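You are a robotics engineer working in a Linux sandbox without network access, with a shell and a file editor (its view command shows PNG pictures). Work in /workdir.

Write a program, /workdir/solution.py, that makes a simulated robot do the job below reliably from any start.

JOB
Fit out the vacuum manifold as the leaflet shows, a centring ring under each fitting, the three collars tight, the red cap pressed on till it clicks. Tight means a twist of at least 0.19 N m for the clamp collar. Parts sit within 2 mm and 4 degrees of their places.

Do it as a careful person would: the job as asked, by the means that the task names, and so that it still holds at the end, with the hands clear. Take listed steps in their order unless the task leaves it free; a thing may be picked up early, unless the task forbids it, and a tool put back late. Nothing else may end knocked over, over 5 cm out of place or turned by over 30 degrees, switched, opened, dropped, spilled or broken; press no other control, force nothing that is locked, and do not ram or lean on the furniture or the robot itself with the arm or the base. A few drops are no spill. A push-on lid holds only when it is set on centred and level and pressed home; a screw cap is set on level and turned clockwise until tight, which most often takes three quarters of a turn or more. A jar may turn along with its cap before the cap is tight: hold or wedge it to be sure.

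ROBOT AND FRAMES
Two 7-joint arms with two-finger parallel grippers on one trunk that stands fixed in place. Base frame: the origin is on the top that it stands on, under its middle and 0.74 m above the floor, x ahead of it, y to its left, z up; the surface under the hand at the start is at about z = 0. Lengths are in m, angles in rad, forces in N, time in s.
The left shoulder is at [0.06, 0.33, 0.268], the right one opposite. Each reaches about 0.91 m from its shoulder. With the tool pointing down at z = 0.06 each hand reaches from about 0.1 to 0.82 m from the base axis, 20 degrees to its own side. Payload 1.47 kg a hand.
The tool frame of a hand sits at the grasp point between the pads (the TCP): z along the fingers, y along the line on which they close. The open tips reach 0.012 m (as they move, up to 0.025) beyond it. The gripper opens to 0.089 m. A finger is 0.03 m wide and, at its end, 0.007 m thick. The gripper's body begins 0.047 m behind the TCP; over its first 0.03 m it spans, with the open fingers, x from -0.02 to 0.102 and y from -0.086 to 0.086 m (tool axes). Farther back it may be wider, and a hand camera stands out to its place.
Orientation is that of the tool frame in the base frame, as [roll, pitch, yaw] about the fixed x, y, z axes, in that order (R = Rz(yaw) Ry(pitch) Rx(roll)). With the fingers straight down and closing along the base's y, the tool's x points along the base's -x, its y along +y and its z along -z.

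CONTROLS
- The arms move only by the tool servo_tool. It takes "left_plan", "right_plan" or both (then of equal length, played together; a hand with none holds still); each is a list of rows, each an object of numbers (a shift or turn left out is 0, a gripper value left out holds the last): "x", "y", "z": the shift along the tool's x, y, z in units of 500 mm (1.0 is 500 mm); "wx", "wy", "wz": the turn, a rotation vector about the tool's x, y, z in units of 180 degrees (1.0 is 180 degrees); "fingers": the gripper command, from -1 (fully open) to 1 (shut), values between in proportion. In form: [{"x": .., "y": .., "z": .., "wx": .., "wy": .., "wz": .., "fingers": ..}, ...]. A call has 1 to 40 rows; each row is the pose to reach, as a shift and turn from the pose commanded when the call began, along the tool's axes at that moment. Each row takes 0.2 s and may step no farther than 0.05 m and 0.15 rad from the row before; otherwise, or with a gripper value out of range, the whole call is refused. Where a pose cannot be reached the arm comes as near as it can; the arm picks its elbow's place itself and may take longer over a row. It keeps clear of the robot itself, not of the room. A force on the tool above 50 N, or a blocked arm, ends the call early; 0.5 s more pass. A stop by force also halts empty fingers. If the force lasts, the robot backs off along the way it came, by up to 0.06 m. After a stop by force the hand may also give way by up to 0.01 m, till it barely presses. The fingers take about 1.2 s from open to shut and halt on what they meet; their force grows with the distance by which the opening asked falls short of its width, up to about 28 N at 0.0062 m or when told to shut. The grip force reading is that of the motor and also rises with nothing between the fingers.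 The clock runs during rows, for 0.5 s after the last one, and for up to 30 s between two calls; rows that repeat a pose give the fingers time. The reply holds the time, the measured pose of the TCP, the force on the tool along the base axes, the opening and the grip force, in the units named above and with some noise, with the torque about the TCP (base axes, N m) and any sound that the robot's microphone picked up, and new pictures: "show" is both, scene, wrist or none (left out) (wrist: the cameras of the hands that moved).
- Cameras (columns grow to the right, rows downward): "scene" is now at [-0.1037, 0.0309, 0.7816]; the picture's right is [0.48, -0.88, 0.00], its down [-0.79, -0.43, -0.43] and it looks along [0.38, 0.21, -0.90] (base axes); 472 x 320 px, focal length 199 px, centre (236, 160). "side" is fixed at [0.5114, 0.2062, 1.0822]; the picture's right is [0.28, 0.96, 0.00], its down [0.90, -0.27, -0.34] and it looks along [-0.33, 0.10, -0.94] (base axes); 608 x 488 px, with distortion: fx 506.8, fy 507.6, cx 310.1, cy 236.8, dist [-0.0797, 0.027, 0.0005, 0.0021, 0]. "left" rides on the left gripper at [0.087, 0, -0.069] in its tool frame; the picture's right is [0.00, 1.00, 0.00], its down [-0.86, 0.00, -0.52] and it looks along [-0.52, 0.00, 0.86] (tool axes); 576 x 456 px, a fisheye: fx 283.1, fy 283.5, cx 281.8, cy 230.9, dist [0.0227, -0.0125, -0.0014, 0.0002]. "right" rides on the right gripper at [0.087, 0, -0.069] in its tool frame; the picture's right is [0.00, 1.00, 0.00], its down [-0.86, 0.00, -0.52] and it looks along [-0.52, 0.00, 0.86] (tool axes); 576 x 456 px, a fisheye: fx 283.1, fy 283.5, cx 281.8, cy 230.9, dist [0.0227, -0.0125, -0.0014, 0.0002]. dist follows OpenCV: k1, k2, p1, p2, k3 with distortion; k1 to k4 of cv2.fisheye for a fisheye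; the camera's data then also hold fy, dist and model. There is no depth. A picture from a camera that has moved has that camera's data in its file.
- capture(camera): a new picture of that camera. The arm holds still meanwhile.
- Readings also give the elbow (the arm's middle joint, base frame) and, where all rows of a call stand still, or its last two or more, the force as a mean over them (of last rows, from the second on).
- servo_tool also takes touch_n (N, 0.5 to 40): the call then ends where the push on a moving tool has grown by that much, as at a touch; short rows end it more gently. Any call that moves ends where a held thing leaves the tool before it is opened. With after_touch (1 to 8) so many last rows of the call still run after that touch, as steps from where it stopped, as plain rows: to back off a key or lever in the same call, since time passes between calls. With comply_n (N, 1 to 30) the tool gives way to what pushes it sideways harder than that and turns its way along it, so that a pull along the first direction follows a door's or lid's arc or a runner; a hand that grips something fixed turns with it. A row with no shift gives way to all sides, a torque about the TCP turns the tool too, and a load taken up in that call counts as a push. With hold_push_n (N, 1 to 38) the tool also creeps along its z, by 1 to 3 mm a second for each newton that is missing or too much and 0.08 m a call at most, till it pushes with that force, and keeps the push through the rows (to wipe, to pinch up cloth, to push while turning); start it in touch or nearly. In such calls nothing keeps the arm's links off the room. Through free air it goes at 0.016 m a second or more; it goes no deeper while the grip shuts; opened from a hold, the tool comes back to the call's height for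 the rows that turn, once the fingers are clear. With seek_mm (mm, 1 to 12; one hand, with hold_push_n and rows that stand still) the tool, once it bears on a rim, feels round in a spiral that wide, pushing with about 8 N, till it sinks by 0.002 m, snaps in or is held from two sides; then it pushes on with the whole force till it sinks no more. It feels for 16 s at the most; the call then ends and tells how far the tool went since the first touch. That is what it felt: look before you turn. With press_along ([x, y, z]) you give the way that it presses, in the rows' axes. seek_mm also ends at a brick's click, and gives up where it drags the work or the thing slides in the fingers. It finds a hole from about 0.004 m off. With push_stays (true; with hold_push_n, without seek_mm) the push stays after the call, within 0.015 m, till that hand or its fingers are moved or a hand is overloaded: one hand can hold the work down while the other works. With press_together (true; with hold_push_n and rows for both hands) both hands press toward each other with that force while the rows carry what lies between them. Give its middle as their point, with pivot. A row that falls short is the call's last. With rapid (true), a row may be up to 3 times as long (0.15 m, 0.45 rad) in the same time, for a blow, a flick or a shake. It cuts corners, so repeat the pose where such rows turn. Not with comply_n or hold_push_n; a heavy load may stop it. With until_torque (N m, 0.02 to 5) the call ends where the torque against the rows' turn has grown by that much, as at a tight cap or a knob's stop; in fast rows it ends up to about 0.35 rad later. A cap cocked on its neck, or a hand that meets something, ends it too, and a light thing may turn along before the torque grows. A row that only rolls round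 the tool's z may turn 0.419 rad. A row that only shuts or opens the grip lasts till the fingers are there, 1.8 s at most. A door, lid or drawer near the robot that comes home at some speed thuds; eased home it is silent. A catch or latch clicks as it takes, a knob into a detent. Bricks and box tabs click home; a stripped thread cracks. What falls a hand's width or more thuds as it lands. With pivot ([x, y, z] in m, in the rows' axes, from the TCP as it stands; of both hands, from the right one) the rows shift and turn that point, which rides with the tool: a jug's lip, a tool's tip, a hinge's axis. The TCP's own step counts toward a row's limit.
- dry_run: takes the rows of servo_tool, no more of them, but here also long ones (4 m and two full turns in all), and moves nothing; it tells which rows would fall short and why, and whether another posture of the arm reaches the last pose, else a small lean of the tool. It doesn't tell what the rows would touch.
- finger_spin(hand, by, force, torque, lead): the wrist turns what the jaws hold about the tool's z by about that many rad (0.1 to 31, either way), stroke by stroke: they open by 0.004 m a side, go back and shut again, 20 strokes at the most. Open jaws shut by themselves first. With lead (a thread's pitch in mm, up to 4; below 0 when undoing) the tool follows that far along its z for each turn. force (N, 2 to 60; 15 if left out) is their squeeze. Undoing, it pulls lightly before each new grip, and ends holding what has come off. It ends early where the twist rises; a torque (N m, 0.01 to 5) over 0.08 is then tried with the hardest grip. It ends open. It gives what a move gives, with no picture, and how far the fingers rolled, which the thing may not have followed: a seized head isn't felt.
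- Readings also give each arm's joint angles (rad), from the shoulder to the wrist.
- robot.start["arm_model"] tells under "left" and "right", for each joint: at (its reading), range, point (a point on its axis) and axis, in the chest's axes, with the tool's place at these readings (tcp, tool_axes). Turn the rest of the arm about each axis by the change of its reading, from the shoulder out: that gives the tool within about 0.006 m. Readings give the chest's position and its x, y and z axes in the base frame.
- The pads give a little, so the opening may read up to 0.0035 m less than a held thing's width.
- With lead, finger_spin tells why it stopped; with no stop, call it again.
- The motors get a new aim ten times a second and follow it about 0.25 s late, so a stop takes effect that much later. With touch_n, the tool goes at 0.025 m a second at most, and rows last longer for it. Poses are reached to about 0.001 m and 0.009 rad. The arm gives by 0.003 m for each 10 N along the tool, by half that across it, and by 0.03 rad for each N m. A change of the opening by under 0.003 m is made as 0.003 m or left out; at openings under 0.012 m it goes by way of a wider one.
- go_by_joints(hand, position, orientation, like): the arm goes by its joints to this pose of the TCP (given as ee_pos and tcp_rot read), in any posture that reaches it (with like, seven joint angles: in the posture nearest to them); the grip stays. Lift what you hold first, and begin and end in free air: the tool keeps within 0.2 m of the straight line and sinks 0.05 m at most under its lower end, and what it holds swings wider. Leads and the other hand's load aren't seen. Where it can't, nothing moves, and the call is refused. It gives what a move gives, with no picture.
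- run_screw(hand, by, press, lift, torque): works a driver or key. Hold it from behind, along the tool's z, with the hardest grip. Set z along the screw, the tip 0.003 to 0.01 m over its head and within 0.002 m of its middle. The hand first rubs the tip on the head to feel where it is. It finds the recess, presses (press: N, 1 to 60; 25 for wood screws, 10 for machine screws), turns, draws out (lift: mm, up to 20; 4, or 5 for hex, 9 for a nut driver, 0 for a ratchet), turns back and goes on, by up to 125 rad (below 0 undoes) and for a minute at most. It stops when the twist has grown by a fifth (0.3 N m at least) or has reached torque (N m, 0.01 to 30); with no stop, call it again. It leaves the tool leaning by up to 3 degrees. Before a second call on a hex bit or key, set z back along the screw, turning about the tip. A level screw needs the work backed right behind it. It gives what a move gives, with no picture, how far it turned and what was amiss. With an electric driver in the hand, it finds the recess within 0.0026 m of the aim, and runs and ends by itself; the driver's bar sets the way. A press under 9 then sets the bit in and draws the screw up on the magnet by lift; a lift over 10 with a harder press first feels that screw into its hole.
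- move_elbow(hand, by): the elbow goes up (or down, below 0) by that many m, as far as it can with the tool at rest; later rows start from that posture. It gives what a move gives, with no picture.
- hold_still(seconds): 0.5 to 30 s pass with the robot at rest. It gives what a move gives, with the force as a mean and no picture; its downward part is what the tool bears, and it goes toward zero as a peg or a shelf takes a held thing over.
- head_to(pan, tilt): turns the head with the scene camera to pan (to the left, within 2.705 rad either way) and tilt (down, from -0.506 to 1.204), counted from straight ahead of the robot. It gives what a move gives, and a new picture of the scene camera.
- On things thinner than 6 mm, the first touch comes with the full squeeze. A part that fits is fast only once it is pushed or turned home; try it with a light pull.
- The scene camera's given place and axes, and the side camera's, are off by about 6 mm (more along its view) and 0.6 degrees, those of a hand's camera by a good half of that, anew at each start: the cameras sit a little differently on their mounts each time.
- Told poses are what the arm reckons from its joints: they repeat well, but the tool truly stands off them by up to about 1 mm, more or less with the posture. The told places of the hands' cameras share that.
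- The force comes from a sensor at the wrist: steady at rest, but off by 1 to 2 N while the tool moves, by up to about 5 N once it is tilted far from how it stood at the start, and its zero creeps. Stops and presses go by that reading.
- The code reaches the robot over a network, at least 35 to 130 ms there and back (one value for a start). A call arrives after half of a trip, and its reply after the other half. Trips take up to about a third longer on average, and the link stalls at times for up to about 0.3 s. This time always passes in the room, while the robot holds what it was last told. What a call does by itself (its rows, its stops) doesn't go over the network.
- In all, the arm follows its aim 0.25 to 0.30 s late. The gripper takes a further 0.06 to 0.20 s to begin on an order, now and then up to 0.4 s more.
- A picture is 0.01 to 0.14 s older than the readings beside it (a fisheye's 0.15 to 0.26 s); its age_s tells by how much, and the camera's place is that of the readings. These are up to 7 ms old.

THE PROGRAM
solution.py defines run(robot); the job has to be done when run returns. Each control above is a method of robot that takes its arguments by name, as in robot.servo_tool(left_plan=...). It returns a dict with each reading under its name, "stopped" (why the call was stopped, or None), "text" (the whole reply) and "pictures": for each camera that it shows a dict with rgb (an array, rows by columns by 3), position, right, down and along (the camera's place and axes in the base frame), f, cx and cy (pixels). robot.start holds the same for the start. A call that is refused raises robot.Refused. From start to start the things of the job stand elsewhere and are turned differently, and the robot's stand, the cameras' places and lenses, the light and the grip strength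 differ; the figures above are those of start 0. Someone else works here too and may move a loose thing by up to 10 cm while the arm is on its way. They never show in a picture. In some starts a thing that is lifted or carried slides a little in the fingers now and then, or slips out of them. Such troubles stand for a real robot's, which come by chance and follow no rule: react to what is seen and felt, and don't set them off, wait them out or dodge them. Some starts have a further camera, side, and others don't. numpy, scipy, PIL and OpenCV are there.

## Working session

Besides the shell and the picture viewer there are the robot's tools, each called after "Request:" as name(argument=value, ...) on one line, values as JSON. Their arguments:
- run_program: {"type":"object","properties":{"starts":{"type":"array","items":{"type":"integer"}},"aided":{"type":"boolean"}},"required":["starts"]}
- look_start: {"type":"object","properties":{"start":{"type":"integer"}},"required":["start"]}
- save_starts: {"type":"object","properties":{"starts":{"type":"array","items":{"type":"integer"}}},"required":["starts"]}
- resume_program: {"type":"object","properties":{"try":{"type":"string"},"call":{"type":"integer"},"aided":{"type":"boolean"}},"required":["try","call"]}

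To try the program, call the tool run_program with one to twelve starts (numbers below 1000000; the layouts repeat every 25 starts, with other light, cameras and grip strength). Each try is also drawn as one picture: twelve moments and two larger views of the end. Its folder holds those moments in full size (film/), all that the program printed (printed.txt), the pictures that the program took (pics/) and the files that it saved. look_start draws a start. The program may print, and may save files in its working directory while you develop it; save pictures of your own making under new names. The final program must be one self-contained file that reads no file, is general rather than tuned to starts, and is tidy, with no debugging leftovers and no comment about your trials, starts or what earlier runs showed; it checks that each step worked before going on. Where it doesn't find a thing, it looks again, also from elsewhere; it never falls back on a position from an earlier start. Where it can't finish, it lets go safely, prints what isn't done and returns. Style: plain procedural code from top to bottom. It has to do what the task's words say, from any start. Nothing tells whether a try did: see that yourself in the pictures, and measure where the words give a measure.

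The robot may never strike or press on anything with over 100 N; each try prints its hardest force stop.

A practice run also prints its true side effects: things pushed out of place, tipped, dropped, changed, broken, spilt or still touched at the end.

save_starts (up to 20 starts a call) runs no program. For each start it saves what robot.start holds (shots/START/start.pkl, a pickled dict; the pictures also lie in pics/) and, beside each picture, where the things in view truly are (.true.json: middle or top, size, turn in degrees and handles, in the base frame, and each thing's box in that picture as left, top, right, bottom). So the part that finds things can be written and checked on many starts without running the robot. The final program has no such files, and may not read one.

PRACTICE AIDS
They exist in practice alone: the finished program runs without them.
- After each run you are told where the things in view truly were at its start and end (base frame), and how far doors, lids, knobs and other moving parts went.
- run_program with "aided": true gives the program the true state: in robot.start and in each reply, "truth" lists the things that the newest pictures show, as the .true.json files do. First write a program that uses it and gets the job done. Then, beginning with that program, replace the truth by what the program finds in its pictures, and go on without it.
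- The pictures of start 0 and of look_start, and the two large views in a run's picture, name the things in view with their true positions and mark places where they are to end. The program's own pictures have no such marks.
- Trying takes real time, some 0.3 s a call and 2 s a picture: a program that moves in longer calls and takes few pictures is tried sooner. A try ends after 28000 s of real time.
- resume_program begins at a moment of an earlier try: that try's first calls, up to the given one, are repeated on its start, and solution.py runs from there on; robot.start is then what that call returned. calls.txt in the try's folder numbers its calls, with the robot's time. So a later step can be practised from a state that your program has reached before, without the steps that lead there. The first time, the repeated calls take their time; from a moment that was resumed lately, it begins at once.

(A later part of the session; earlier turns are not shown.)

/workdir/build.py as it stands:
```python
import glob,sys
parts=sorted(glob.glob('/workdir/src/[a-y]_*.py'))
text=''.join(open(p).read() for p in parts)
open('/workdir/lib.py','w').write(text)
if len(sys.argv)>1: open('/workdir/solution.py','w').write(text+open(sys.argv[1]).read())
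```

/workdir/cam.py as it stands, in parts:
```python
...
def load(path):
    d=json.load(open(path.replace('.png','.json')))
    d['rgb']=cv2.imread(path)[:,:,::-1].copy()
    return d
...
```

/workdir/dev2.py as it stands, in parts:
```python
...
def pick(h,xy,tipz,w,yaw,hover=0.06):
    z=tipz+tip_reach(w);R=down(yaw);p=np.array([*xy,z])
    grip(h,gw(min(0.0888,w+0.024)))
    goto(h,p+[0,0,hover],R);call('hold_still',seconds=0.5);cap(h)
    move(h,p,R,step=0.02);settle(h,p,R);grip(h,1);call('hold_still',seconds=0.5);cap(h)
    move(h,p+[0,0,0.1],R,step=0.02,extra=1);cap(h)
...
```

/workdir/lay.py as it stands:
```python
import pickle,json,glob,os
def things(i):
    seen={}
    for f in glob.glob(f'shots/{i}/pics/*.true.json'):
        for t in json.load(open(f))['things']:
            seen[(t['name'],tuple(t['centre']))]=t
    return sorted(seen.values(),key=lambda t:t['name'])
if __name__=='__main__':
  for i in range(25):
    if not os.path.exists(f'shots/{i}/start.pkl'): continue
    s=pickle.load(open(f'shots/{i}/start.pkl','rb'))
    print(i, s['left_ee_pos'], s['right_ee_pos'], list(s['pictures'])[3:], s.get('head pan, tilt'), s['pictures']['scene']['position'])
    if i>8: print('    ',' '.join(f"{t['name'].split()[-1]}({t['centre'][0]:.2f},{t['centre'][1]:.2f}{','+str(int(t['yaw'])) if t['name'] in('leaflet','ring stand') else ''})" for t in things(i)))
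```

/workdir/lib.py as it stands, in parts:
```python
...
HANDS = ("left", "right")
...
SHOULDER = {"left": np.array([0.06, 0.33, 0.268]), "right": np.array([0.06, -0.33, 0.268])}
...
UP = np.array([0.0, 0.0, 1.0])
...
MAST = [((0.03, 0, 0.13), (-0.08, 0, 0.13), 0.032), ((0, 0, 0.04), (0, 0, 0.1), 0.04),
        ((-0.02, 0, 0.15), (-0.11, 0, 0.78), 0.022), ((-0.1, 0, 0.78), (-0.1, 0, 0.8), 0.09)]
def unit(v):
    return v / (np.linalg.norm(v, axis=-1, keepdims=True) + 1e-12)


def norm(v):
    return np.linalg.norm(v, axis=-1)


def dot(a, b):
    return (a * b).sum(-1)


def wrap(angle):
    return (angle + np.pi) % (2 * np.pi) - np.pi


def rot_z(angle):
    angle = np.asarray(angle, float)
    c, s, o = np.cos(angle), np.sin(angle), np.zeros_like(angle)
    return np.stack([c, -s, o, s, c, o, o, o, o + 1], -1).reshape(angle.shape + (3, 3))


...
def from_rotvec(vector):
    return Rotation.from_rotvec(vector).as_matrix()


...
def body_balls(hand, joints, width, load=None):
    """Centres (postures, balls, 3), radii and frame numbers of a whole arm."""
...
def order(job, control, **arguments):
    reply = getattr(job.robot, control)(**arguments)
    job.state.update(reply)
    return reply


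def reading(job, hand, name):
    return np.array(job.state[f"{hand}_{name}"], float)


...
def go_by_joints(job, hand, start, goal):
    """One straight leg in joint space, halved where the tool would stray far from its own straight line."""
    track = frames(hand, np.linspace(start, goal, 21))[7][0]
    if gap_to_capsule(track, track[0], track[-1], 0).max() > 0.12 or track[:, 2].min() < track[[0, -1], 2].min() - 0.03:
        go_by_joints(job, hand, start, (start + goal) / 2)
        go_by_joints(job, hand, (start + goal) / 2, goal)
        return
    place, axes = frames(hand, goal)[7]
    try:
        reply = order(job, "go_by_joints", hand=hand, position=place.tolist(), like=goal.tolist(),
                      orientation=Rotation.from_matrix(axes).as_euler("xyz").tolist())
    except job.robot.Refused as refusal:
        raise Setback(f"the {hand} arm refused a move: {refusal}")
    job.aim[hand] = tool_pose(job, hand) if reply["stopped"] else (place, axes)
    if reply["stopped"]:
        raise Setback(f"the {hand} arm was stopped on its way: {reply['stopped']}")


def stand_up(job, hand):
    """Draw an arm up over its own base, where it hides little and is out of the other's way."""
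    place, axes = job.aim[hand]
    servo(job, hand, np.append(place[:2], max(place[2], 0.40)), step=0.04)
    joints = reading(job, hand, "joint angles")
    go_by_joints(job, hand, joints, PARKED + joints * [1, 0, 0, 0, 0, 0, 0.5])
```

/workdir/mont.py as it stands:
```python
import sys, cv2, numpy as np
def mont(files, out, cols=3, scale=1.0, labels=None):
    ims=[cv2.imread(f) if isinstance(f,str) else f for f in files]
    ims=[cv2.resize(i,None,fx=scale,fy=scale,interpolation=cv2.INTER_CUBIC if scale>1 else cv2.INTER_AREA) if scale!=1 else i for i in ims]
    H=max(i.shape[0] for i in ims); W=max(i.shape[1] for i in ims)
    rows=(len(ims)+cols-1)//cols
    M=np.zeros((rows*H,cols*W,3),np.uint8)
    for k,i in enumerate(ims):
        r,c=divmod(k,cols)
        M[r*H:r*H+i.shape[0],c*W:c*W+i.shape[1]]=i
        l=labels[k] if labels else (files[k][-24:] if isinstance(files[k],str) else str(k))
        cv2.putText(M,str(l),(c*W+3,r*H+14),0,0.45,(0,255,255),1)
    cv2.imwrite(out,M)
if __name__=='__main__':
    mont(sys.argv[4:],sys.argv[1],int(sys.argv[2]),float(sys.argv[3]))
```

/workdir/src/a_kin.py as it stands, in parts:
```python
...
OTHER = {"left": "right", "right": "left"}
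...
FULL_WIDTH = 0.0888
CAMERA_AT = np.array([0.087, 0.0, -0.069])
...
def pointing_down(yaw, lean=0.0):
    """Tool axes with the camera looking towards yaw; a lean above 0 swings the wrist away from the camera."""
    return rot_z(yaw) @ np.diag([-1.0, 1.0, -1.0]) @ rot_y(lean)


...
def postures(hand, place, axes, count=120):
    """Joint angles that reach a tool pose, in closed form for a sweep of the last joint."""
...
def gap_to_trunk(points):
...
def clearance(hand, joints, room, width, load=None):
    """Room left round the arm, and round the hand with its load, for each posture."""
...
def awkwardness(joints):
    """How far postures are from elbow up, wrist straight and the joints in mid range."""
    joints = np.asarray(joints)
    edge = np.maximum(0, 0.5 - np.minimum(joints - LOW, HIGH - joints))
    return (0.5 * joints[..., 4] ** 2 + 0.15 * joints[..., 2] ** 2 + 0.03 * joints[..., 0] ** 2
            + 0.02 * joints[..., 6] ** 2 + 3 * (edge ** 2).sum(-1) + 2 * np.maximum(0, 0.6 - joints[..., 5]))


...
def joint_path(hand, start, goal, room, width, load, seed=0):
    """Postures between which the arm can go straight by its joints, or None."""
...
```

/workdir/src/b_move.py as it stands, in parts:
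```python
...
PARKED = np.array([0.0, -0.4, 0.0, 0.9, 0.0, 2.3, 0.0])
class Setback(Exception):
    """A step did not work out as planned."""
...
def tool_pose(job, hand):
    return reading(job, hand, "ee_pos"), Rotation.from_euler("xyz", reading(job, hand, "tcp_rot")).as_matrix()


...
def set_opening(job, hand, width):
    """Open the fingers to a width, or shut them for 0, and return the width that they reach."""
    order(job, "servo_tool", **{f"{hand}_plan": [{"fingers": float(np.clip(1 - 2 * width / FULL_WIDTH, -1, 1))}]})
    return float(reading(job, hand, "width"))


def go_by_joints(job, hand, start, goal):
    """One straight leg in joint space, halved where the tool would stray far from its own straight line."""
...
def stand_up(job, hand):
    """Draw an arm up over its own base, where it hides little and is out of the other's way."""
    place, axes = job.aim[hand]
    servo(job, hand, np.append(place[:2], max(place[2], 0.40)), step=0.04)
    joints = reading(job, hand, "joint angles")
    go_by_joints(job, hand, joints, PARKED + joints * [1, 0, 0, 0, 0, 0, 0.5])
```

View /workdir/v/a.png

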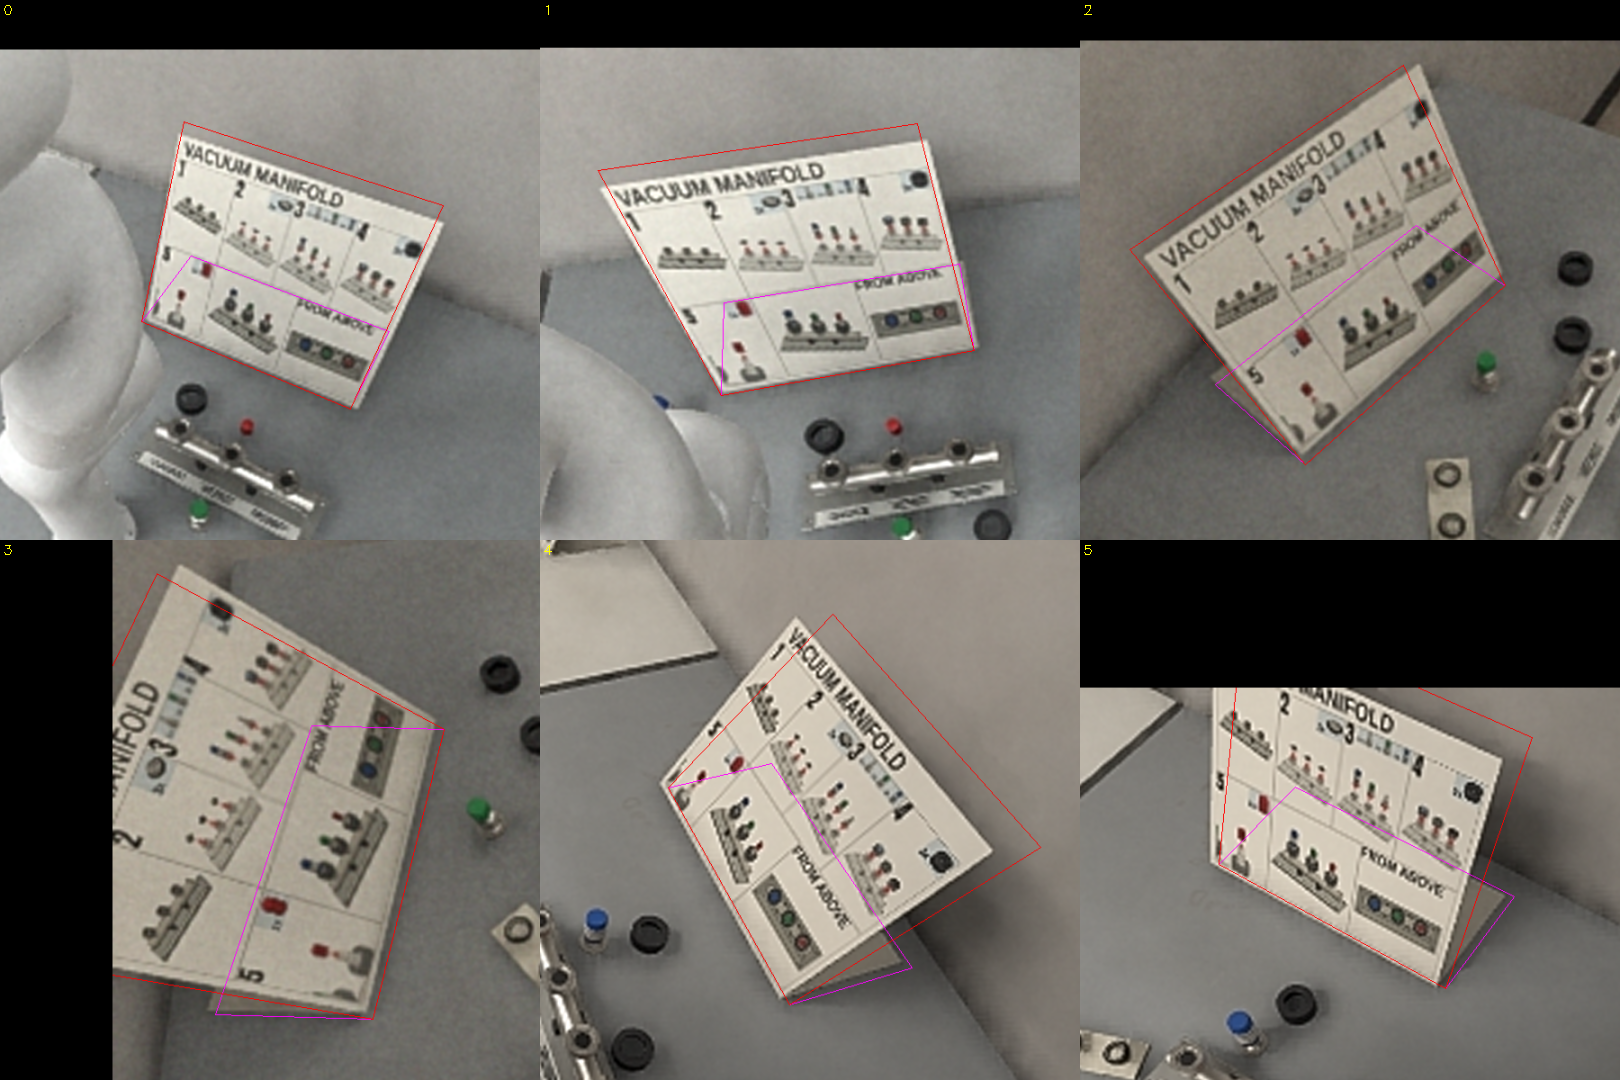

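```bash
cd /workdir && cat > src/c_see.py <<'EOF'


# ---------------------------------------------------------------- pictures

PITCH = 0.09
BORE_Z = 0.070
LEAFLET = np.array([[-0.21, 0, 0], [0.21, 0, 0], [0.21, 0.139, 0.263], [-0.21, 0.139, 0.263]])


def as_view(picture, error=np.zeros(6)):
    """A picture with its camera's data, corrected by the error of the camera's mount."""
    left, _, right = np.linalg.svd(np.array([picture[name] for name in ("right", "down", "along")]).T)
    view = SimpleNamespace(
        told=(np.array(picture["position"], float), left @ right), dist=picture.get("dist"),
        focal=np.array([picture["f"], picture.get("fy", picture["f"])]), middle=np.array([picture["cx"], picture["cy"]]),
        colour=np.log(cv2.GaussianBlur(np.asarray(picture["rgb"], np.float32), (0, 0), 0.7) + 12))
    view.grey = view.colour.mean(2)
    slope = cv2.Sobel(view.colour, -1, 1, 0, scale=1 / 8) + 1j * cv2.Sobel(view.colour, -1, 0, 1, scale=1 / 8)
    strength = np.sqrt((np.abs(slope) ** 2).mean(2)) + 1e-6
    edges = (slope ** 2).mean(2) / strength / (cv2.dilate(strength, np.ones((5, 5))) + 0.04)
    view.edges = np.dstack([edges.real, edges.imag]).astype(np.float32)
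    return remounted(view, error)


def remounted(view, error):
    place, axes = view.told
    view.place, view.axes = place + axes @ error[:3], axes @ from_rotvec(error[3:])
    return view


def lens_curve(view, angle):
    return np.polyval(np.append(view.dist[::-1], 1), angle ** 2)


def project(view, points):
    local = (points - view.place) @ view.axes
    if view.dist is None:
        return view.middle + view.focal * local[..., :2] / np.maximum(local[..., 2:], 1e-3)
    off_axis = norm(local[..., :2])[..., None] + 1e-12
    angle = np.minimum(np.arctan2(off_axis, local[..., 2:]), 1.5)
    return view.middle + view.focal * local[..., :2] * angle * lens_curve(view, angle) / off_axis


def rays(view, pixels):
    flat = (pixels - view.middle) / view.focal
    if view.dist is None:
        return unit(np.concatenate([flat, np.ones_like(flat[..., :1])], -1)) @ view.axes.T
    angle = bent = norm(flat)[..., None]
    for _ in range(5):
        angle = bent / lens_curve(view, angle)
    return np.concatenate([unit(flat) * np.sin(angle), np.cos(angle)], -1) @ view.axes.T


def sample(image, pixels):
    flat = np.ascontiguousarray(pixels, np.float32).reshape(-1, 2)
    padded = np.resize(flat, (len(flat) // 1024 + 1, 1024, 2))
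    values = cv2.remap(image, padded, None, cv2.INTER_LINEAR, borderMode=cv2.BORDER_REPLICATE)
    return values.reshape((-1,) + image.shape[2:])[:len(flat)].reshape(pixels.shape[:-1] + image.shape[2:])


def depth_map(view, centres, radii):
    """How far the camera sees before it meets one of these balls, for every third pixel."""
    height, width = view.grey.shape
    ways = rays(view, np.stack(np.meshgrid(np.arange(1, width, 3), np.arange(1, height, 3)), -1)).astype(np.float32)
    offsets = (centres - view.place).astype(np.float32)
    apart = norm(offsets) > radii + 0.012
    offsets, radii = offsets[apart], radii[apart].astype(np.float32)
    along = ways @ offsets.T
    met = (along > 0) & (dot(offsets, offsets) - along ** 2 < radii ** 2)
    return np.where(met, along - radii / 2, 9).min(-1).astype(np.float32)


def in_sight(view, points):
    """Whether points lie in the picture with nothing of the robot before them."""
    pixels = project(view, points)
    inside = ((pixels > 3) & (pixels < np.array(view.grey.shape[::-1]) - 4)).all(-1)
    cells = np.where(inside[..., None], pixels // 3, 0).astype(int)
    return inside & (view.depth[cells[..., 1], cells[..., 0]] > norm(points - view.place))


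def trunk_balls():
    rows = [(*point, radius) for a, b, radius in MAST[:3] for point in np.linspace(a, b, 2 + int(norm(np.subtract(b, a)) / 0.015))]
    rows += [(0, 0, 0.01, 0.05)]
    for x, y, _ in SHOULDER.values():
        rows += [(x, y, z, 0.05) for z in np.arange(0.03, 0.27, 0.025)] + [(x, y, 0, 0.064), (x - 0.07, y, 0.03, 0.028)]
    return np.array(rows)


def robot_balls(job):
    """Centres and radii of balls that cover the robot as it stands."""
    trunk = trunk_balls()
    arms = [body_balls(hand, reading(job, hand, "joint angles"), reading(job, hand, "width")) for hand in HANDS]
    return np.vstack([trunk[:, :3]] + [arm[0][0] for arm in arms]), np.concatenate([trunk[:, 3]] + [arm[1] for arm in arms])


def look(job, camera):
    if camera in HANDS:
        order(job, "hold_still", seconds=0.5)
    view = as_view(order(job, "capture", camera=camera)["pictures"][camera], job.mount_error[camera])
    view.depth = depth_map(view, *robot_balls(job))
    return view


def level_grid(centre, reach, step):
    line = np.arange(-reach, reach + step / 2, step)
    return np.stack(np.meshgrid(centre[0] + line, centre[1] + line, 0.0, indexing="ij"), -1)[:, :, 0]


def ring_mean(layer, inner, outer, step):
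    """Mean of a map over an annulus round each of its cells."""
    distance = norm(level_grid((0, 0), step * np.ceil(outer / step), step))
    kernel = np.clip((outer - distance) / step + 0.5, 0, 1) * np.clip((distance - inner) / step + 0.5 + (inner == 0), 0, 1)
    return cv2.filter2D(layer.astype(np.float32), -1, (kernel / kernel.sum()).astype(np.float32))


def peaks(layer, apart, count):
    """Cells of the highest local maxima of a map."""
    cells = np.argwhere((layer == ndimage.maximum_filter(layer, apart)) & (layer > 0))
    return tuple(cells[np.argsort(-layer[tuple(cells.T)])[:count]].T)


def placed(points, frames_xy_yaw):
    """Points of a thing that stands on the table, for each (x, y, yaw) of it."""
    poses = np.asarray(frames_xy_yaw, float)
    return points @ np.swapaxes(rot_z(poses[..., 2]), -1, -2) + (poses * [1, 1, 0])[..., None, :]


def step_across(view, poses, inner, outer):
    """How much brighter a picture is at some points of a thing than at their partners just outside."""
    inner, outer = placed(inner, poses), placed(outer, poses)
    step = sample(view.grey, project(view, inner)) - sample(view.grey, project(view, outer))
    return np.clip(step, -0.25, 0.25) * 4 * (in_sight(view, inner) & in_sight(view, outer))


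def find_manifold(view):
    """(x, y, yaw) of the middle port with x towards PUMP and the labels towards -y, and how sure that is."""
    step = 0.002
    grid = level_grid((0.25, 0), 0.6, step) + BORE_Z * UP
    layer = sample(view.grey, project(view, grid))
    bores = (ring_mean(layer, 0.013, 0.019, step) - ring_mean(layer, 0, 0.008, step)) * in_sight(view, grid)
    cells = peaks(bores, 9, 150)
    spots, darkness = grid[cells], np.minimum(bores[cells], 0.6)
    label = np.array([(x, y, 0.006) for x in np.linspace(-0.12, 0.12, 17) for y in (-0.0315, -0.0505)])
    beside = label + np.tile([[0, 0.009, 0], [0, -0.009, 0]], (17, 1))
    best = (0.0, None)
    for a, c in np.argwhere(np.abs(norm(spots[:, None] - spots) - 2 * PITCH) < 0.01):
        b = norm(spots - (spots[a] + spots[c]) / 2).argmin()
        if norm(spots[b] - (spots[a] + spots[c]) / 2) < 0.006:
            along = spots[c] - spots[a]
            pose = np.append(spots[[a, b, c], :2].mean(0), np.arctan2(along[1], along[0]))
            shifts = np.linspace(-0.006, 0.006, 5)[:, None] * [-np.sin(pose[2]), np.cos(pose[2]), 0]
            score = darkness[[a, b, c]].min() + step_across(view, pose + shifts, label, beside).mean(-1).max()
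            best = max(best, (score, pose), key=lambda found: found[0])
    return best


def find_leaflet(views, manifold):
    """(x, y, yaw) of the middle of the leaflet's foot, and how sure that is."""
    rim = np.concatenate([np.linspace(LEAFLET[k - 1], LEAFLET[k], 12)[1:-1] for k in range(4)])
    inward = np.repeat([np.cross(np.cross(LEAFLET[1] - LEAFLET[0], LEAFLET[3] - LEAFLET[0]), LEAFLET[k] - LEAFLET[k - 1])
                        for k in range(4)], 10, 0)
    best = np.append(placed(np.array([[0, 0.25, 0]]), manifold)[0, :2], manifold[2])
    for reach, step, swing, turns in ((0.45, 0.015, 0.7, 19), (0.02, 0.004, 0.08, 9)):
        spots = level_grid(best, reach, step).reshape(-1, 3)
        spots = spots[np.abs(((spots - manifold * [1, 1, 0]) @ rot_z(manifold[2]))[:, 1] - 0.25) < 0.2]
        poses = (spots[:, None] + (best[2] + np.linspace(-swing, swing, turns))[:, None] * UP).reshape(-1, 3)
        offset = unit(inward) * (0.004 + step / 2)
        scores = np.mean([step_across(view, poses, rim + offset, rim - offset).mean(-1) for view in views], 0)
        best = poses[scores.argmax()]
    return scores.max(), best
EOF
python3 build.py
cat > tv.py <<'EOF'
import numpy as np,cv2,json,pickle,os,glob,time
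from lib import *
from lay import things
from mont import mont
np.set_printoptions(precision=4,suppress=True,linewidth=200)
def pic(path):
    d=json.load(open(path.replace('.png','.json')));d['rgb']=cv2.imread(path)[:,:,::-1].copy()
    if 'dist' in d:d['dist']=np.array(d['dist'])
    return d
def fakejob(state): return SimpleNamespace(state=state)
EOF
cat > t4.py <<'EOF'
from tv import *
M={}
for i in range(25):
    if not os.path.exists(f'shots/{i}/start.pkl'): continue
    s=pickle.load(open(f'shots/{i}/start.pkl','rb'));t0=time.time()
    v=as_view(s['pictures']['scene']);v.depth=depth_map(v,*robot_balls(fakejob(s)))
    sc,m=find_manifold(v);t1=time.time()
    t=[t for t in things(i) if t['name']=='leaflet'][0]
    if m is None: print(i,'none');continue
    ls,l=find_leaflet([v],m)
    a=np.radians(t['yaw']);tl=np.array(t['centre'][:2])-0.0965*np.array([-np.sin(a),np.cos(a)])
    P=np.array([t['centre'] for t in things(i) if t['name'] not in('leaflet',)]);L=(P-m*[1,1,0])@rot_z(m[2])
    print(i,'%.2f'%sc,m[:2],'%.1f'%np.degrees(m[2]),'leaf %.2f'%ls,l[:2]-tl,'%.1f'%np.degrees(wrap(l[2]-a)),((np.r_[tl,0]-m*[1,1,0])@rot_z(m[2]))[:2],L.min(0)[:2].round(2),L.max(0)[:2].round(2),'%.1f %.1f'%(t1-t0,time.time()-t1))
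    M[i]=m
pickle.dump(M,open('manifolds.pkl','wb'))
EOF
python3 t4.py
```

```text
0 1.58 [0.2527 0.1927] -90.6 leaf 0.56 [ 0.0131 -0.0074] -0.6 [-0.09    0.2099] [-0.39 -0.18] [0.34 0.16] 0.2 0.6
1 1.39 [ 0.264  -0.2493] -44.6 leaf 0.63 [0.0114 0.0033] 0.1 [0.012  0.2473] [-0.35 -0.11] [0.34 0.13] 0.1 0.5
2 1.53 [0.2487 0.186 ] -134.5 leaf 0.75 [-0.0028  0.0106] 1.7 [-0.1129  0.2999] [-0.5 -0.1] [0.23 0.17] 0.1 0.6
3 1.59 [0.254  0.2013] -90.0 leaf 0.63 [0.016  0.0046] -0.4 [0.0646 0.209 ] [-0.41 -0.17] [0.44 0.15] 0.1 0.6
4 1.48 [0.2527 0.1793] -134.6 leaf 0.54 [ 0.0084 -0.002 ] 2.4 [-0.0646  0.27  ] [-0.37 -0.11] [0.22 0.16] 0.2 0.7
5 1.50 [0.254  0.1833] -134.6 leaf 0.60 [0.0066 0.0099] 0.5 [0.043  0.2831] [-0.36 -0.14] [0.33 0.13] 0.2 0.6
6 1.35 [0.2473 0.244 ] -134.5 leaf 0.69 [ 0.0045 -0.0068] 2.6 [0.0545 0.2762] [-0.48 -0.09] [0.27 0.2 ] 0.1 0.7
7 0.98 [ 0.2473 -0.2513] -45.5 leaf 0.72 [0.0074 0.0041] -2.2 [0.0504 0.2854] [-0.39 -0.16] [0.32 0.17] 0.1 0.6
8 1.34 [0.2387 0.1873] -134.1 leaf 0.58 [-0.0064  0.0093] 4.4 [-0.1057  0.3236] [-0.47 -0.12] [0.22 0.27] 0.1 0.6
9 1.11 [0.252 0.262] -135.0 leaf 0.68 [0.0054 0.0094] 1.3 [0.0465 0.2691] [-0.44 -0.14] [0.36 0.2 ] 0.2 0.7
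10 1.55 [ 0.2053 -0.15  ] -90.0 leaf 0.79 [ 0.0126 -0.0032] 0.3 [-0.0632  0.2524] [-0.41 -0.22] [0.32 0.15] 0.2 0.5
11 1.53 [0.2453 0.1727] -134.1 leaf 0.55 [ 0.0079 -0.0167] -2.7 [-0.0539  0.2341] [-0.37 -0.15] [0.22 0.17] 0.1 0.6
12 1.46 [0.2513 0.174 ] -135.4 leaf 0.58 [ 0.0038 -0.0066] 1.6 [-0.0603  0.2048] [-0.36 -0.19] [0.36 0.14] 0.1 0.7
13 1.04 [0.232  0.2453] -134.5 leaf 0.73 [-0.0211 -0.0041] 0.5 [-0.1291  0.3055] [-0.46 -0.13] [0.32 0.18] 0.1 0.6
14 1.49 [0.2473 0.1733] -134.1 leaf 0.59 [-0.0021 -0.0046] -0.9 [-0.0071  0.2823] [-0.33 -0.13] [0.38 0.18] 0.2 0.6
15 1.45 [0.2473 0.1727] -134.5 leaf 0.61 [ 0.0011 -0.0054] 1.2 [-0.1422  0.1885] [-0.37 -0.13] [0.41 0.21] 0.2 0.8
16 1.59 [0.2547 0.19  ] -90.6 leaf 0.81 [ 0.0081 -0.0111] -0.5 [0.1134 0.2021] [-0.39 -0.12] [0.39 0.16] 0.2 0.5
18 0.44 [0.6213 0.1513] -84.4 leaf 0.23 [0.2865 0.219 ] -18.5 [-0.0483 -0.218 ] [-0.34 -0.55] [ 0.38 -0.31] 0.2 0.5
19 1.53 [0.248  0.1773] -135.5 leaf 0.64 [ 0.0077 -0.0017] -0.8 [0.0299 0.3122] [-0.45 -0.17] [0.25 0.15] 0.1 0.7
20 1.40 [0.2507 0.1707] -135.0 leaf 0.61 [ 0.0104 -0.0071] 2.1 [-0.0564  0.2383] [-0.47 -0.14] [0.28 0.14] 0.1 0.5
21 1.54 [0.2673 0.2087] -90.0 leaf 0.64 [0.016  0.0073] 1.8 [-0.0117  0.253 ] [-0.35 -0.26] [0.33 0.19] 0.1 0.4
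22 1.58 [0.2573 0.1873] -134.1 leaf 0.60 [0.0083 0.0086] 2.7 [0.009  0.2472] [-0.37 -0.18] [0.31 0.14] 0.1 0.6
23 1.59 [0.248  0.1933] -90.0 leaf 0.81 [ 0.001  -0.0036] -1.4 [0.0494 0.234 ] [-0.47 -0.2 ] [0.37 0.17] 0.1 0.5
24 1.53 [0.2507 0.1813] -134.6 leaf 0.63 [-0.0002  0.0032] 1.1 [-0.0695  0.2183] [-0.36 -0.17] [0.25 0.13] 0.1 0.6
```

```bash
cd /workdir && cat > src/d_parts.py <<'EOF'


# ---------------------------------------------------------------- the parts

def round_shape(section, rims, walls):
    """A turned part, from millimetres: its half section (r, z), its rims (r, z, rounding) and walls (r, z, z)."""
    solid = np.zeros((320, 120), np.uint8)
    cv2.fillPoly(solid, [np.round(4 * np.array(section)).astype(np.int32)], 1)
    solid = cv2.erode(solid, np.ones((3, 3)), borderType=cv2.BORDER_REPLICATE)
    radius, height = np.max(section, 0) / 1000
    return SimpleNamespace(solid=solid > 0, rims=np.array(rims) / 1000, walls=np.reshape(walls, (-1, 3)) / 1000,
                           radius=radius, height=height)


FLANGE = [(0, 0), (20, 0), (20, 4), (12, 4)]
SHAPES = {
    "port": round_shape([(0, 0), (20.5, 0), (20.5, 4), (14, 4), (14, 0)], [(10.3, 0, 0)], []),
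    "ring": round_shape([(10.5, 0), (13, 0), (13, 3), (16.5, 2.8), (17.7, 5), (16.5, 7.2), (13, 7), (13, 10), (10.5, 10)],
                        [(15.3, 5, 2.7), (15.3, 5, -2.7), (13, 10, 0), (10.5, 10, 0)], []),
    "gauge": round_shape(FLANGE + [(12, 19), (15, 19), (15, 69), (0, 69)],
                         [(20, 0, 0), (20, 4, 0), (15, 19, 0), (15, 69, 0)], [(15, 20, 68)]),
    "valve": round_shape(FLANGE + [(12, 35), (13.3, 35), (13.3, 55), (0, 55)],
                         [(20, 0, 0), (20, 4, 0), (13.3, 35, 0), (13.3, 55, 0)], [(13.3, 36, 54)]),
    "nozzle": round_shape(FLANGE + [(12, 26), (6.5, 30), (6, 54), (0, 54)],
                          [(20, 0, 0), (20, 4, 0), (12, 26, 0), (5.2, 54, 0)], [(12, 6, 25), (6.2, 32, 52)]),
    "collar": round_shape([(21, 0), (26.7, 0), (26.7, 22), (16, 22), (16, 15), (21, 15)],
                          [(26.7, 0, 0), (26.7, 22, 0), (16, 22, 0)], [(26.7, 1, 21)]),
    "cap": round_shape([(0, 0), (10.5, 0), (10.5, 23), (0, 23)], [(10.5, 0, 0), (10.5, 23, 0)], [(10.5, 1, 22)])}


def axes_along(axis):
    """Some frame whose z is this axis."""
    first = unit(np.cross([0.6, 0.8, 0.013], axis))
    return np.stack([first, np.cross(axis, first), axis], -1)


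def outline(shape, foot, axis, eye):
    """Points, and directions, of the edges that a part shows to an eye."""
    axes = axes_along(axis)
    eye = (eye - foot) @ axes
    points, tangents = [], []
    for radius, z, rounding in shape.rims:
        out = rot_z(np.linspace(0, 2 * np.pi, int(radius / 0.0003), endpoint=False))[:, :, 0]
        tangents.append(np.cross(UP, out))
        points.append(radius * out + z * UP + rounding * unit(np.cross(tangents[-1], eye - radius * out - z * UP)))
    for radius, low, high in shape.walls:
        heights = np.arange(low, high, 0.0016)[:, None]
        for side in (1, -1) if norm(eye[:2]) > 1.2 * radius else ():
            out = rot_z(np.arctan2(eye[1], eye[0]) + side * np.arccos(radius / norm(eye[:2])))[:, 0]
            points.append(radius * out + heights * UP)
            tangents.append(np.tile(UP, (len(heights), 1)))
    points, tangents = np.concatenate(points), np.concatenate(tangents)
    probes = points[:, None] + unit(eye - points)[:, None] * np.geomspace(0.001, 0.07, 24)[:, None]
    rows, columns = (probes[..., 2] * 4000).astype(int), (norm(probes[..., :2]) * 4000).astype(int)
    free = ~(shape.solid[np.clip(rows, 0, 319), np.minimum(columns, 119)] & (rows >= 0)).any(1)
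    return foot + points[free] @ axes.T, tangents[free] @ axes.T


def edge_match(view, points, tangents, shifts, blur=0.0):
    """For each shift of an outline, how well the picture's edges run along it."""
    pixels = project(view, points + shifts[:, None])
    way = project(view, points + 0.001 * tangents) - project(view, points)
    length = norm(way)
    way = unit(way)
    edges = sample(cv2.GaussianBlur(view.edges, (0, 0), blur) if blur else view.edges, pixels)
    along = edges[..., 0] * (way[:, 1] ** 2 - way[:, 0] ** 2) - edges[..., 1] * 2 * way[:, 0] * way[:, 1]
    return along @ length / (length.sum() + 0.05 * length.mean() * len(length)) if len(length) else np.zeros(len(shifts))


def fit_outline(view, kind, foot, axis=UP, reach=0.008, ways=np.eye(3)[:2]):
    """Shift a part along two ways till its outline lies on the picture's edges; gives the match and its foot."""
    pixel = norm(foot - view.place) / view.focal[0]
    score = 0.0
    for reach, step in ((reach, pixel), (1.5 * pixel, pixel / 6)):
        points, tangents = outline(SHAPES[kind], foot, axis, view.place)
        seen = in_sight(view, points)
        if seen.mean() < 0.3:
            return 0.0, foot
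        shifts = level_grid((0, 0), reach, step)[..., :2].reshape(-1, 2) @ ways
        scores = edge_match(view, points[seen], tangents[seen], shifts)
        score, foot = scores.max(), foot + shifts[scores.argmax()]
    return score, foot
EOF
python3 build.py
cat >> tv.py <<'EOF'
def overlay(view,rgb,items,centre,size=70,zoom=4):
    c=project(view,np.array(centre,float)).astype(int)
    im=cv2.copyMakeBorder(rgb[:,:,::-1],400,400,400,400,0)[c[1]+400-size:c[1]+400+size,c[0]+400-size:c[0]+400+size]
    im=cv2.resize(im,None,fx=zoom,fy=zoom,interpolation=cv2.INTER_CUBIC)
    for kind,foot,axis in items:
        P,T=outline(SHAPES[kind],np.array(foot,float),np.array(axis,float),view.place);s=in_sight(view,P)
        for p,ok in zip((project(view,P)-c+size+.5)*zoom-.5,s):
            cv2.circle(im,(int(p[0]*16),int(p[1]*16)),12,(0,255,255) if ok else (255,0,255),-1,cv2.LINE_AA,4)
    return im
KIND={'centring ring':'ring','gauge head':'gauge','vent valve':'valve','hose nozzle':'nozzle','clamp collar':'collar','dust cap':'cap'}
EOF
cat > t5.py <<'EOF'
from tv import *
C={'left':np.load('cleft8.npy'),'right':np.load('cright8.npy')}
ims=[];lab=[];cnt={}
for f in sorted(glob.glob('runs/003_start8/pics/*t.png')):
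    h='left' if 'left' in f else 'right';p=pic(f);v=as_view(p,C[h]);v.depth=np.full((200,200),9.)
    for t in things(8):
        k=KIND.get(t['name'])
        if not k: continue
        foot=np.array([*t['centre'][:2],0.016 if k=='ring' else 0]);d=norm(foot-v.place)
        if d>0.2 or norm(project(v,foot)-v.middle)>130 or cnt.get(k,0)>=2: continue
        s,ft=fit_outline(v,k,foot);cnt[k]=cnt.get(k,0)+1
        print(f[-13:],k,'%.3f %.2f'%(d,s),ft-foot)
        ims.append(overlay(v,p['rgb'],[(k,ft,UP)],ft+UP*SHAPES[k].height/2,size=55));lab.append(k)
mont(ims,'v/a.png',4,1,lab)
EOF
python3 t5.py
```

```text
018_right.png collar 0.155 0.46 [-0.0024 -0.0008  0.    ]
023_right.png cap 0.156 0.50 [-0.0017 -0.0009  0.    ]
/035_left.png ring 0.188 0.39 [0.0004 0.0006 0.    ]
/035_left.png ring 0.144 0.57 [0.0009 0.0004 0.    ]
/043_left.png gauge 0.187 0.34 [0.0011 0.0003 0.    ]
/049_left.png nozzle 0.183 0.39 [ 0.001  -0.0006  0.    ]
/055_left.png valve 0.165 0.35 [0.0019 0.0008 0.    ]
```

View /workdir/v/a.png

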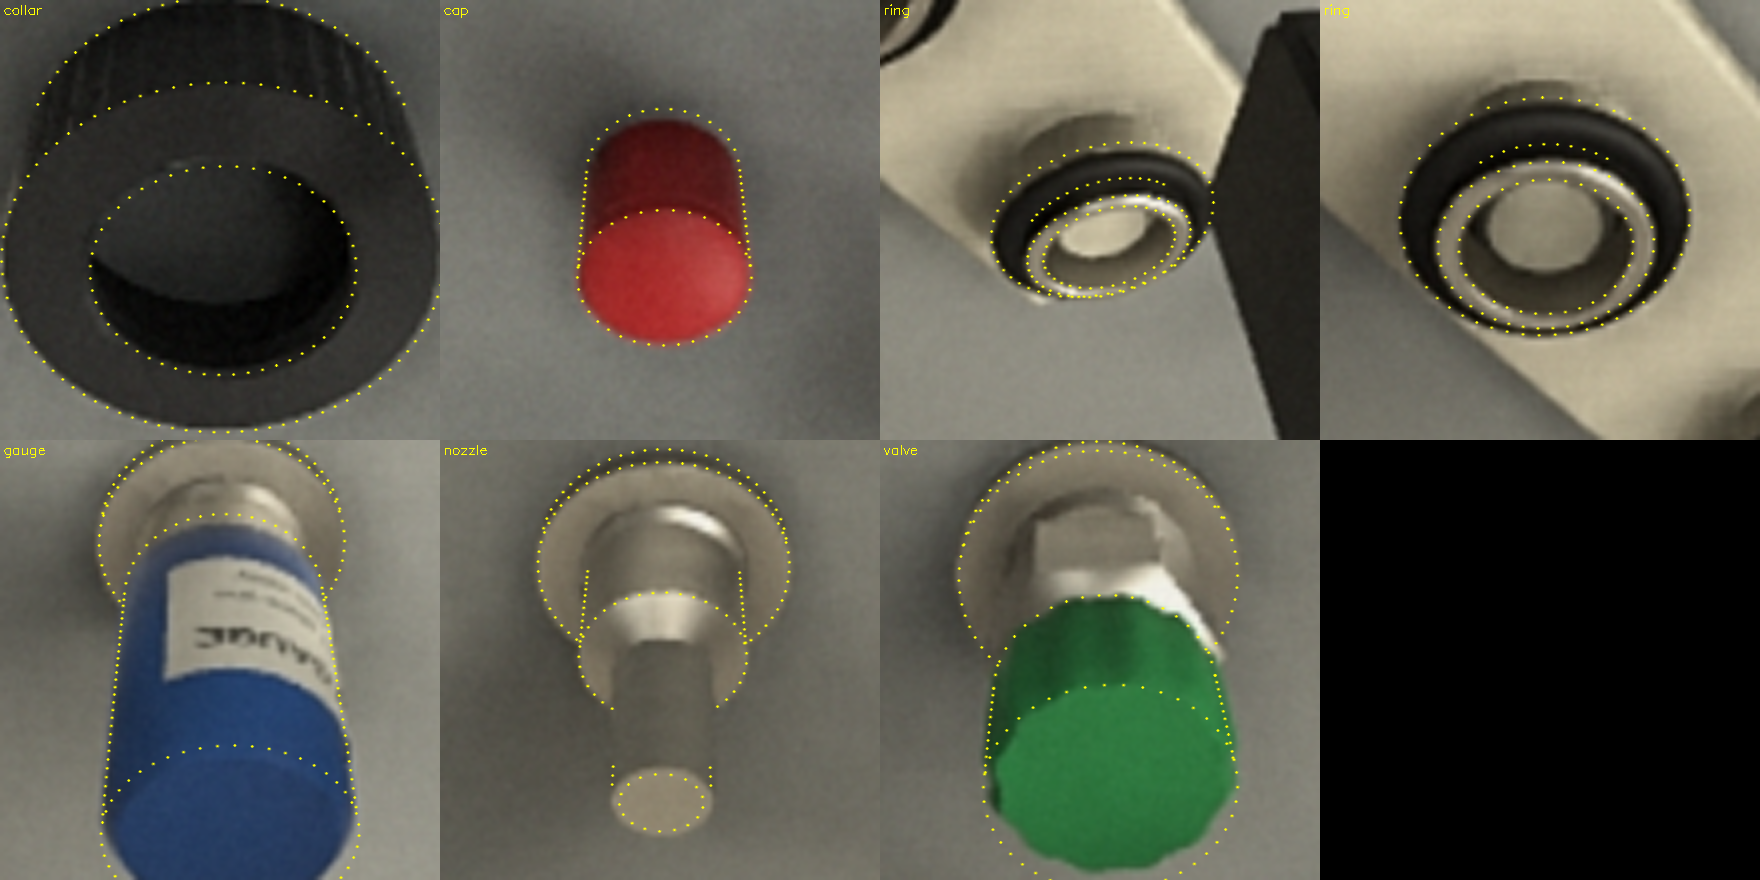

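```bash
cd /workdir && python3 - <<'EOF'
s=open('src/c_see.py').read()
old=s[s.index('        colour=np.log(cv2'):s.index('    view.edges = np.dstack')]
new='''        mask=None)
    rgb = cv2.GaussianBlur(np.asarray(picture["rgb"], np.float32), (0, 0), 0.7) + 12
    view.colour = np.log(rgb)
    view.grey = view.colour.mean(2)
    slope = cv2.Sobel(rgb, -1, 1, 0, scale=1 / 8) + 1j * cv2.Sobel(rgb, -1, 0, 1, scale=1 / 8)
    strength = np.sqrt((np.abs(slope) ** 2).mean(2)) + 1e-3
    weakest = 0.03 * cv2.blur(rgb.mean(2), (9, 9))
    edges = (slope ** 2).mean(2) / strength / (cv2.dilate(strength, np.ones((5, 5))) + weakest)
'''
s=s.replace(old,new).replace('''picture["cy"]]),
        mask=None)''','''picture["cy"]]))''')
open('src/c_see.py','w').write(s)
EOF
cat > src/e_room.py <<'EOF'


# ---------------------------------------------------------------- getting about

PORT_TOP = 0.074
WORK_AREA = np.array([[-0.58, -0.30], [0.58, 0.36]])
BACK_LIMIT = 0.47


def block(pose, low, high):
    """The six planes of a box that is given in the frame (x, y, yaw) of a thing on the table."""
    axes, origin = rot_z(pose[2]).T, pose * [1, 1, 0]
    return np.vstack([np.c_[axes, axes @ origin + high], np.c_[-axes, -(axes @ origin + low)]])


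def port_place(manifold, port):
    return placed(np.array([[(port - 1) * PITCH, 0, BORE_Z]]), manifold)[0]


def room_for(job, hand, without=(), other_joints=None):
    """What an arm has to keep clear of. Until every part is found, the table counts as full."""
    other = OTHER[hand]
    joints = reading(job, other, "joint angles") if other_joints is None else other_joints
    centres, radii, _ = body_balls(other, joints, reading(job, other, "width"))
    face = unit(np.cross(LEAFLET[1] - LEAFLET[0], LEAFLET[3] - LEAFLET[0])) @ rot_z(job.leaflet[2]).T
    solids = [np.vstack([block(job.leaflet, [-0.225, -0.012, -1], [0.225, 0.21, 0.275]),
                         np.append(face, face[:2] @ job.leaflet[:2] + 0.012)]),
              block(job.manifold, [-2, BACK_LIMIT, -1], [2, 2, 2]),
              block(job.manifold, [-0.156, -0.057, -1], [0.156, 0.037, 0.008])]
    if job.searching:
        solids.append(block(job.manifold, [-2, -2, -1], [2, 2, 0.075]))
    posts = [(*port_place(job.manifold, port)[:2], 0.021, PORT_TOP) for port in range(3) if port not in without]
    capsules = [(*placed(np.array([[-0.12, 0, 0.036], [0.12, 0, 0.036]]), job.manifold), 0.021)]
    for part in job.parts:
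        shape = SHAPES[part.kind]
        if any(part is thing for thing in without):
            continue
        if part.axis[2] < 0.9:
            capsules.append((part.foot, part.foot + part.axis * shape.height, shape.radius))
        else:
            posts += [(*part.foot[:2], radius, part.foot[2] + top) for radius, top in shape.steps]
    return {"posts": posts, "capsules": capsules, "solids": solids, "other arm": (centres[0], radii)}


def ranked_postures(job, hand, pose, room, width, load=None, margin=0.004):
    """Postures for a tool pose that keep a margin to everything, the best first, with their costs."""
    joints = postures(hand, *pose, count=60)
    costs = awkwardness(joints) + 0.02 * norm(joints - reading(job, hand, "joint angles")) ** 2
    joints, costs = joints[np.argsort(costs)[:40]], np.sort(costs)[:40]
    if not len(joints):
        return joints, costs
    gaps = clearance(hand, joints, room, width, load)
    costs = costs + 60 * np.maximum(0, 0.02 - gaps)
    ranks = [k for k in np.argsort(costs) if gaps[k] >= margin]
    return joints[ranks], costs[ranks]


def travel(job, hand, goal, room=None, load=None):
    start = reading(job, hand, "joint angles")
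    path = joint_path(hand, start, goal, room or room_for(job, hand), reading(job, hand, "width"), load)
    if path is None:
        raise Setback(f"no free way for the {hand} arm")
    job.parked[hand] = False
    for joints in path:
        go_by_joints(job, hand, start, joints)
        start = joints


def parked_posture(job, hand, swing=None):
    joints = reading(job, hand, "joint angles")
    return PARKED + np.array([joints[0] if swing is None else swing, 0, 0, 0, 0, 0, joints[6] / 2])


def park(job, hand, swing=None):
    if job.parked[hand] and swing is None:
        return
    room = room_for(job, hand)
    choices = np.array([parked_posture(job, hand, swing)] + [parked_posture(job, hand, s) for s in np.linspace(-2.4, 2.4, 13)])
    costs = np.abs(choices[:, 0] - choices[0, 0]) + 200 * np.maximum(0, 0.02 - clearance(hand, choices, room, FULL_WIDTH))
    travel(job, hand, choices[costs.argmin()], room)
    job.parked[hand] = True


def room_beside_parked(job, hand, without=()):
    other = OTHER[hand]
    return room_for(job, hand, without, None if job.parked[other] else parked_posture(job, other))


def viewpoint(job, hand, target, distance, yaws, slant):
    """The cheapest posture from which the hand's camera has a free look at a point, with its cost."""
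    room = room_beside_parked(job, hand)
    best = (np.inf, None)
    for yaw in yaws:
        axes = pointing_down(yaw)
        eye = target - distance * axes @ [-np.sin(slant), 0, np.cos(slant)]
        if gap_to_trunk(np.linspace(target + 0.03 * UP, eye, 15)).min() < 0.012:
            continue
        joints, costs = ranked_postures(job, hand, (eye - axes @ CAMERA_AT, axes), room, FULL_WIDTH, margin=0.015)
        if len(joints) and costs[0] < best[0]:
            best = (costs[0], joints[0])
    return best


def look_from(job, hand, joints):
    park(job, OTHER[hand])
    travel(job, hand, joints)
    if reading(job, hand, "width") < FULL_WIDTH - 0.005:
        set_opening(job, hand, FULL_WIDTH)
    return look(job, hand)


def calibrate(job, hand):
    """Look at the bores from all sides, and from that find how the camera sits and where the manifold is."""
    middle = port_place(job.manifold, 1)
    stations = [viewpoint(job, hand, middle, distance, yaw + np.array([-0.25, 0, 0.25]), slant)[1]
                for yaw, (distance, slant) in zip(np.arange(8) * np.pi / 4, itertools.cycle([(0.16, 0.5), (0.27, 0.3)]))]
    views = [look_from(job, hand, joints) for joints in sorted((j for j in stations if j is not None), key=lambda j: j[6])]
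    solve_mount(job, hand, views)
    return views


def solve_mount(job, hand, views):
    guess = np.concatenate([job.mount_error[hand], job.manifold])

    def misses(values):
        pixels = [project(remounted(view, values[:6]), port_place(values[6:], port)) - pixel for view, port, pixel in seen]
        return np.concatenate(pixels + [values[:6] / [0.01, 0.01, 0.01, 0.02, 0.02, 0.02]])

    for reach in (0.028, 0.004, 0.002):
        seen = []
        for view, port in itertools.product(views, range(3)):
            score, centre = fit_outline(remounted(view, guess[:6]), "port", port_place(guess[6:], port), reach=reach)
            if score > 0.4:
                seen.append((view, port, project(view, centre)))
        if len(seen) < 8:
            raise Setback(f"the {hand} camera does not make out the ports")
        guess = least_squares(misses, guess, loss="cauchy", f_scale=max(0.5, reach * 150), x_scale=0.001).x
    if np.median(np.abs(misses(guess))) > 0.8:
        raise Setback(f"the {hand} camera's views of the ports disagree")
    job.mount_error[hand], job.manifold, job.manifold_for[hand] = guess[:6], guess[6:], guess[6:]
    job.dbg = (len(seen), np.median(np.abs(misses(guess))))
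EOF
python3 - <<'EOF'
s=open('/workdir/src/d_parts.py').read()
s=s.replace('''    radius, height = np.max(section, 0) / 1000
    return SimpleNamespace(solid=solid > 0, rims=np.array(rims) / 1000, walls=np.reshape(walls, (-1, 3)) / 1000,
                           radius=radius, height=height)''','''    radius, height = np.max(section, 0) / 1000
    steps = [(r / 1000, z / 1000) for r, z in section if not any(p >= r and q >= z and (p, q) != (r, z) for p, q in section)]
    return SimpleNamespace(solid=solid > 0, rims=np.array(rims) / 1000, walls=np.reshape(walls, (-1, 3)) / 1000,
                           radius=radius, height=height, steps=steps)''')
s=s.replace('np.geomspace(0.001, 0.07, 24)','np.geomspace(0.0015, 0.07, 24)')
open('/workdir/src/d_parts.py','w').write(s)
EOF
cat > hook.py <<'EOF'


import pickle as _pk, os as _os
np.set_printoptions(precision=4, suppress=True, linewidth=200)
_n = [0]
_order = order
def order(job, control, **arguments):
    reply = _order(job, control, **arguments)
    if control == "capture":
        _n[0] += 1
        cam = arguments["camera"]
        _pk.dump(dict(camera=cam, picture=reply["pictures"][cam], truth=reply.get("truth"), tag=getattr(job, "tag", ""),
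                      error=job.mount_error[cam], manifold=getattr(job, "manifold", None), leaflet=getattr(job, "leaflet", None),
                      state={k: v for k, v in job.state.items() if k.startswith(("left_", "right_", "t")) and k not in ("text", "truth")}),
                 open(f"v{_n[0]:03d}.pkl", "wb"))
    return reply
EOF
cat > x2.py <<'EOF'


def run(robot):
    job = SimpleNamespace(robot=robot, state=dict(robot.start), aim={}, parts=[], searching=True, parked={h: True for h in HANDS},
                          mount_error={c: np.zeros(6) for c in ("left", "right", "scene")}, manifold_for={})
    for hand in HANDS:
        job.aim[hand] = tool_pose(job, hand)
    for hand in HANDS:
        stand_up(job, hand)
    views = [look(job, "scene")]
    score, job.manifold = find_manifold(views[0])
    ls, job.leaflet = find_leaflet(views, job.manifold)
    print('%.2f %.2f' % (score, ls), end=' ')
    for hand in sorted(HANDS, key=lambda h: -norm(SHOULDER[h][:2] - job.manifold[:2])):
        job.tag = 'cal'
        v = calibrate(job, hand)
        print(hand[0], len(v), '%d %.2f' % job.dbg, job.manifold, end=' ')
        job.tag = 'survey'
        for u, w in ((-0.42, 0.1), (-0.35, -0.18), (0.35, -0.18), (0.35, 0.12)):
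            target = placed(np.array([[u, w, 0]]), job.manifold)[0]
            if norm(SHOULDER[hand] - target) < norm(SHOULDER[OTHER[hand]] - target):
                c, j = viewpoint(job, hand, target, 0.36, np.arange(12) * np.pi / 6, 0.3)
                if j is not None: look_from(job, hand, j)
    _pk.dump((job.mount_error, job.manifold_for, job.leaflet), open('cal.pkl', 'wb'))
EOF
cat hook.py x2.py > tail.py; python3 build.py tail.py
```

```text
(no output)
```

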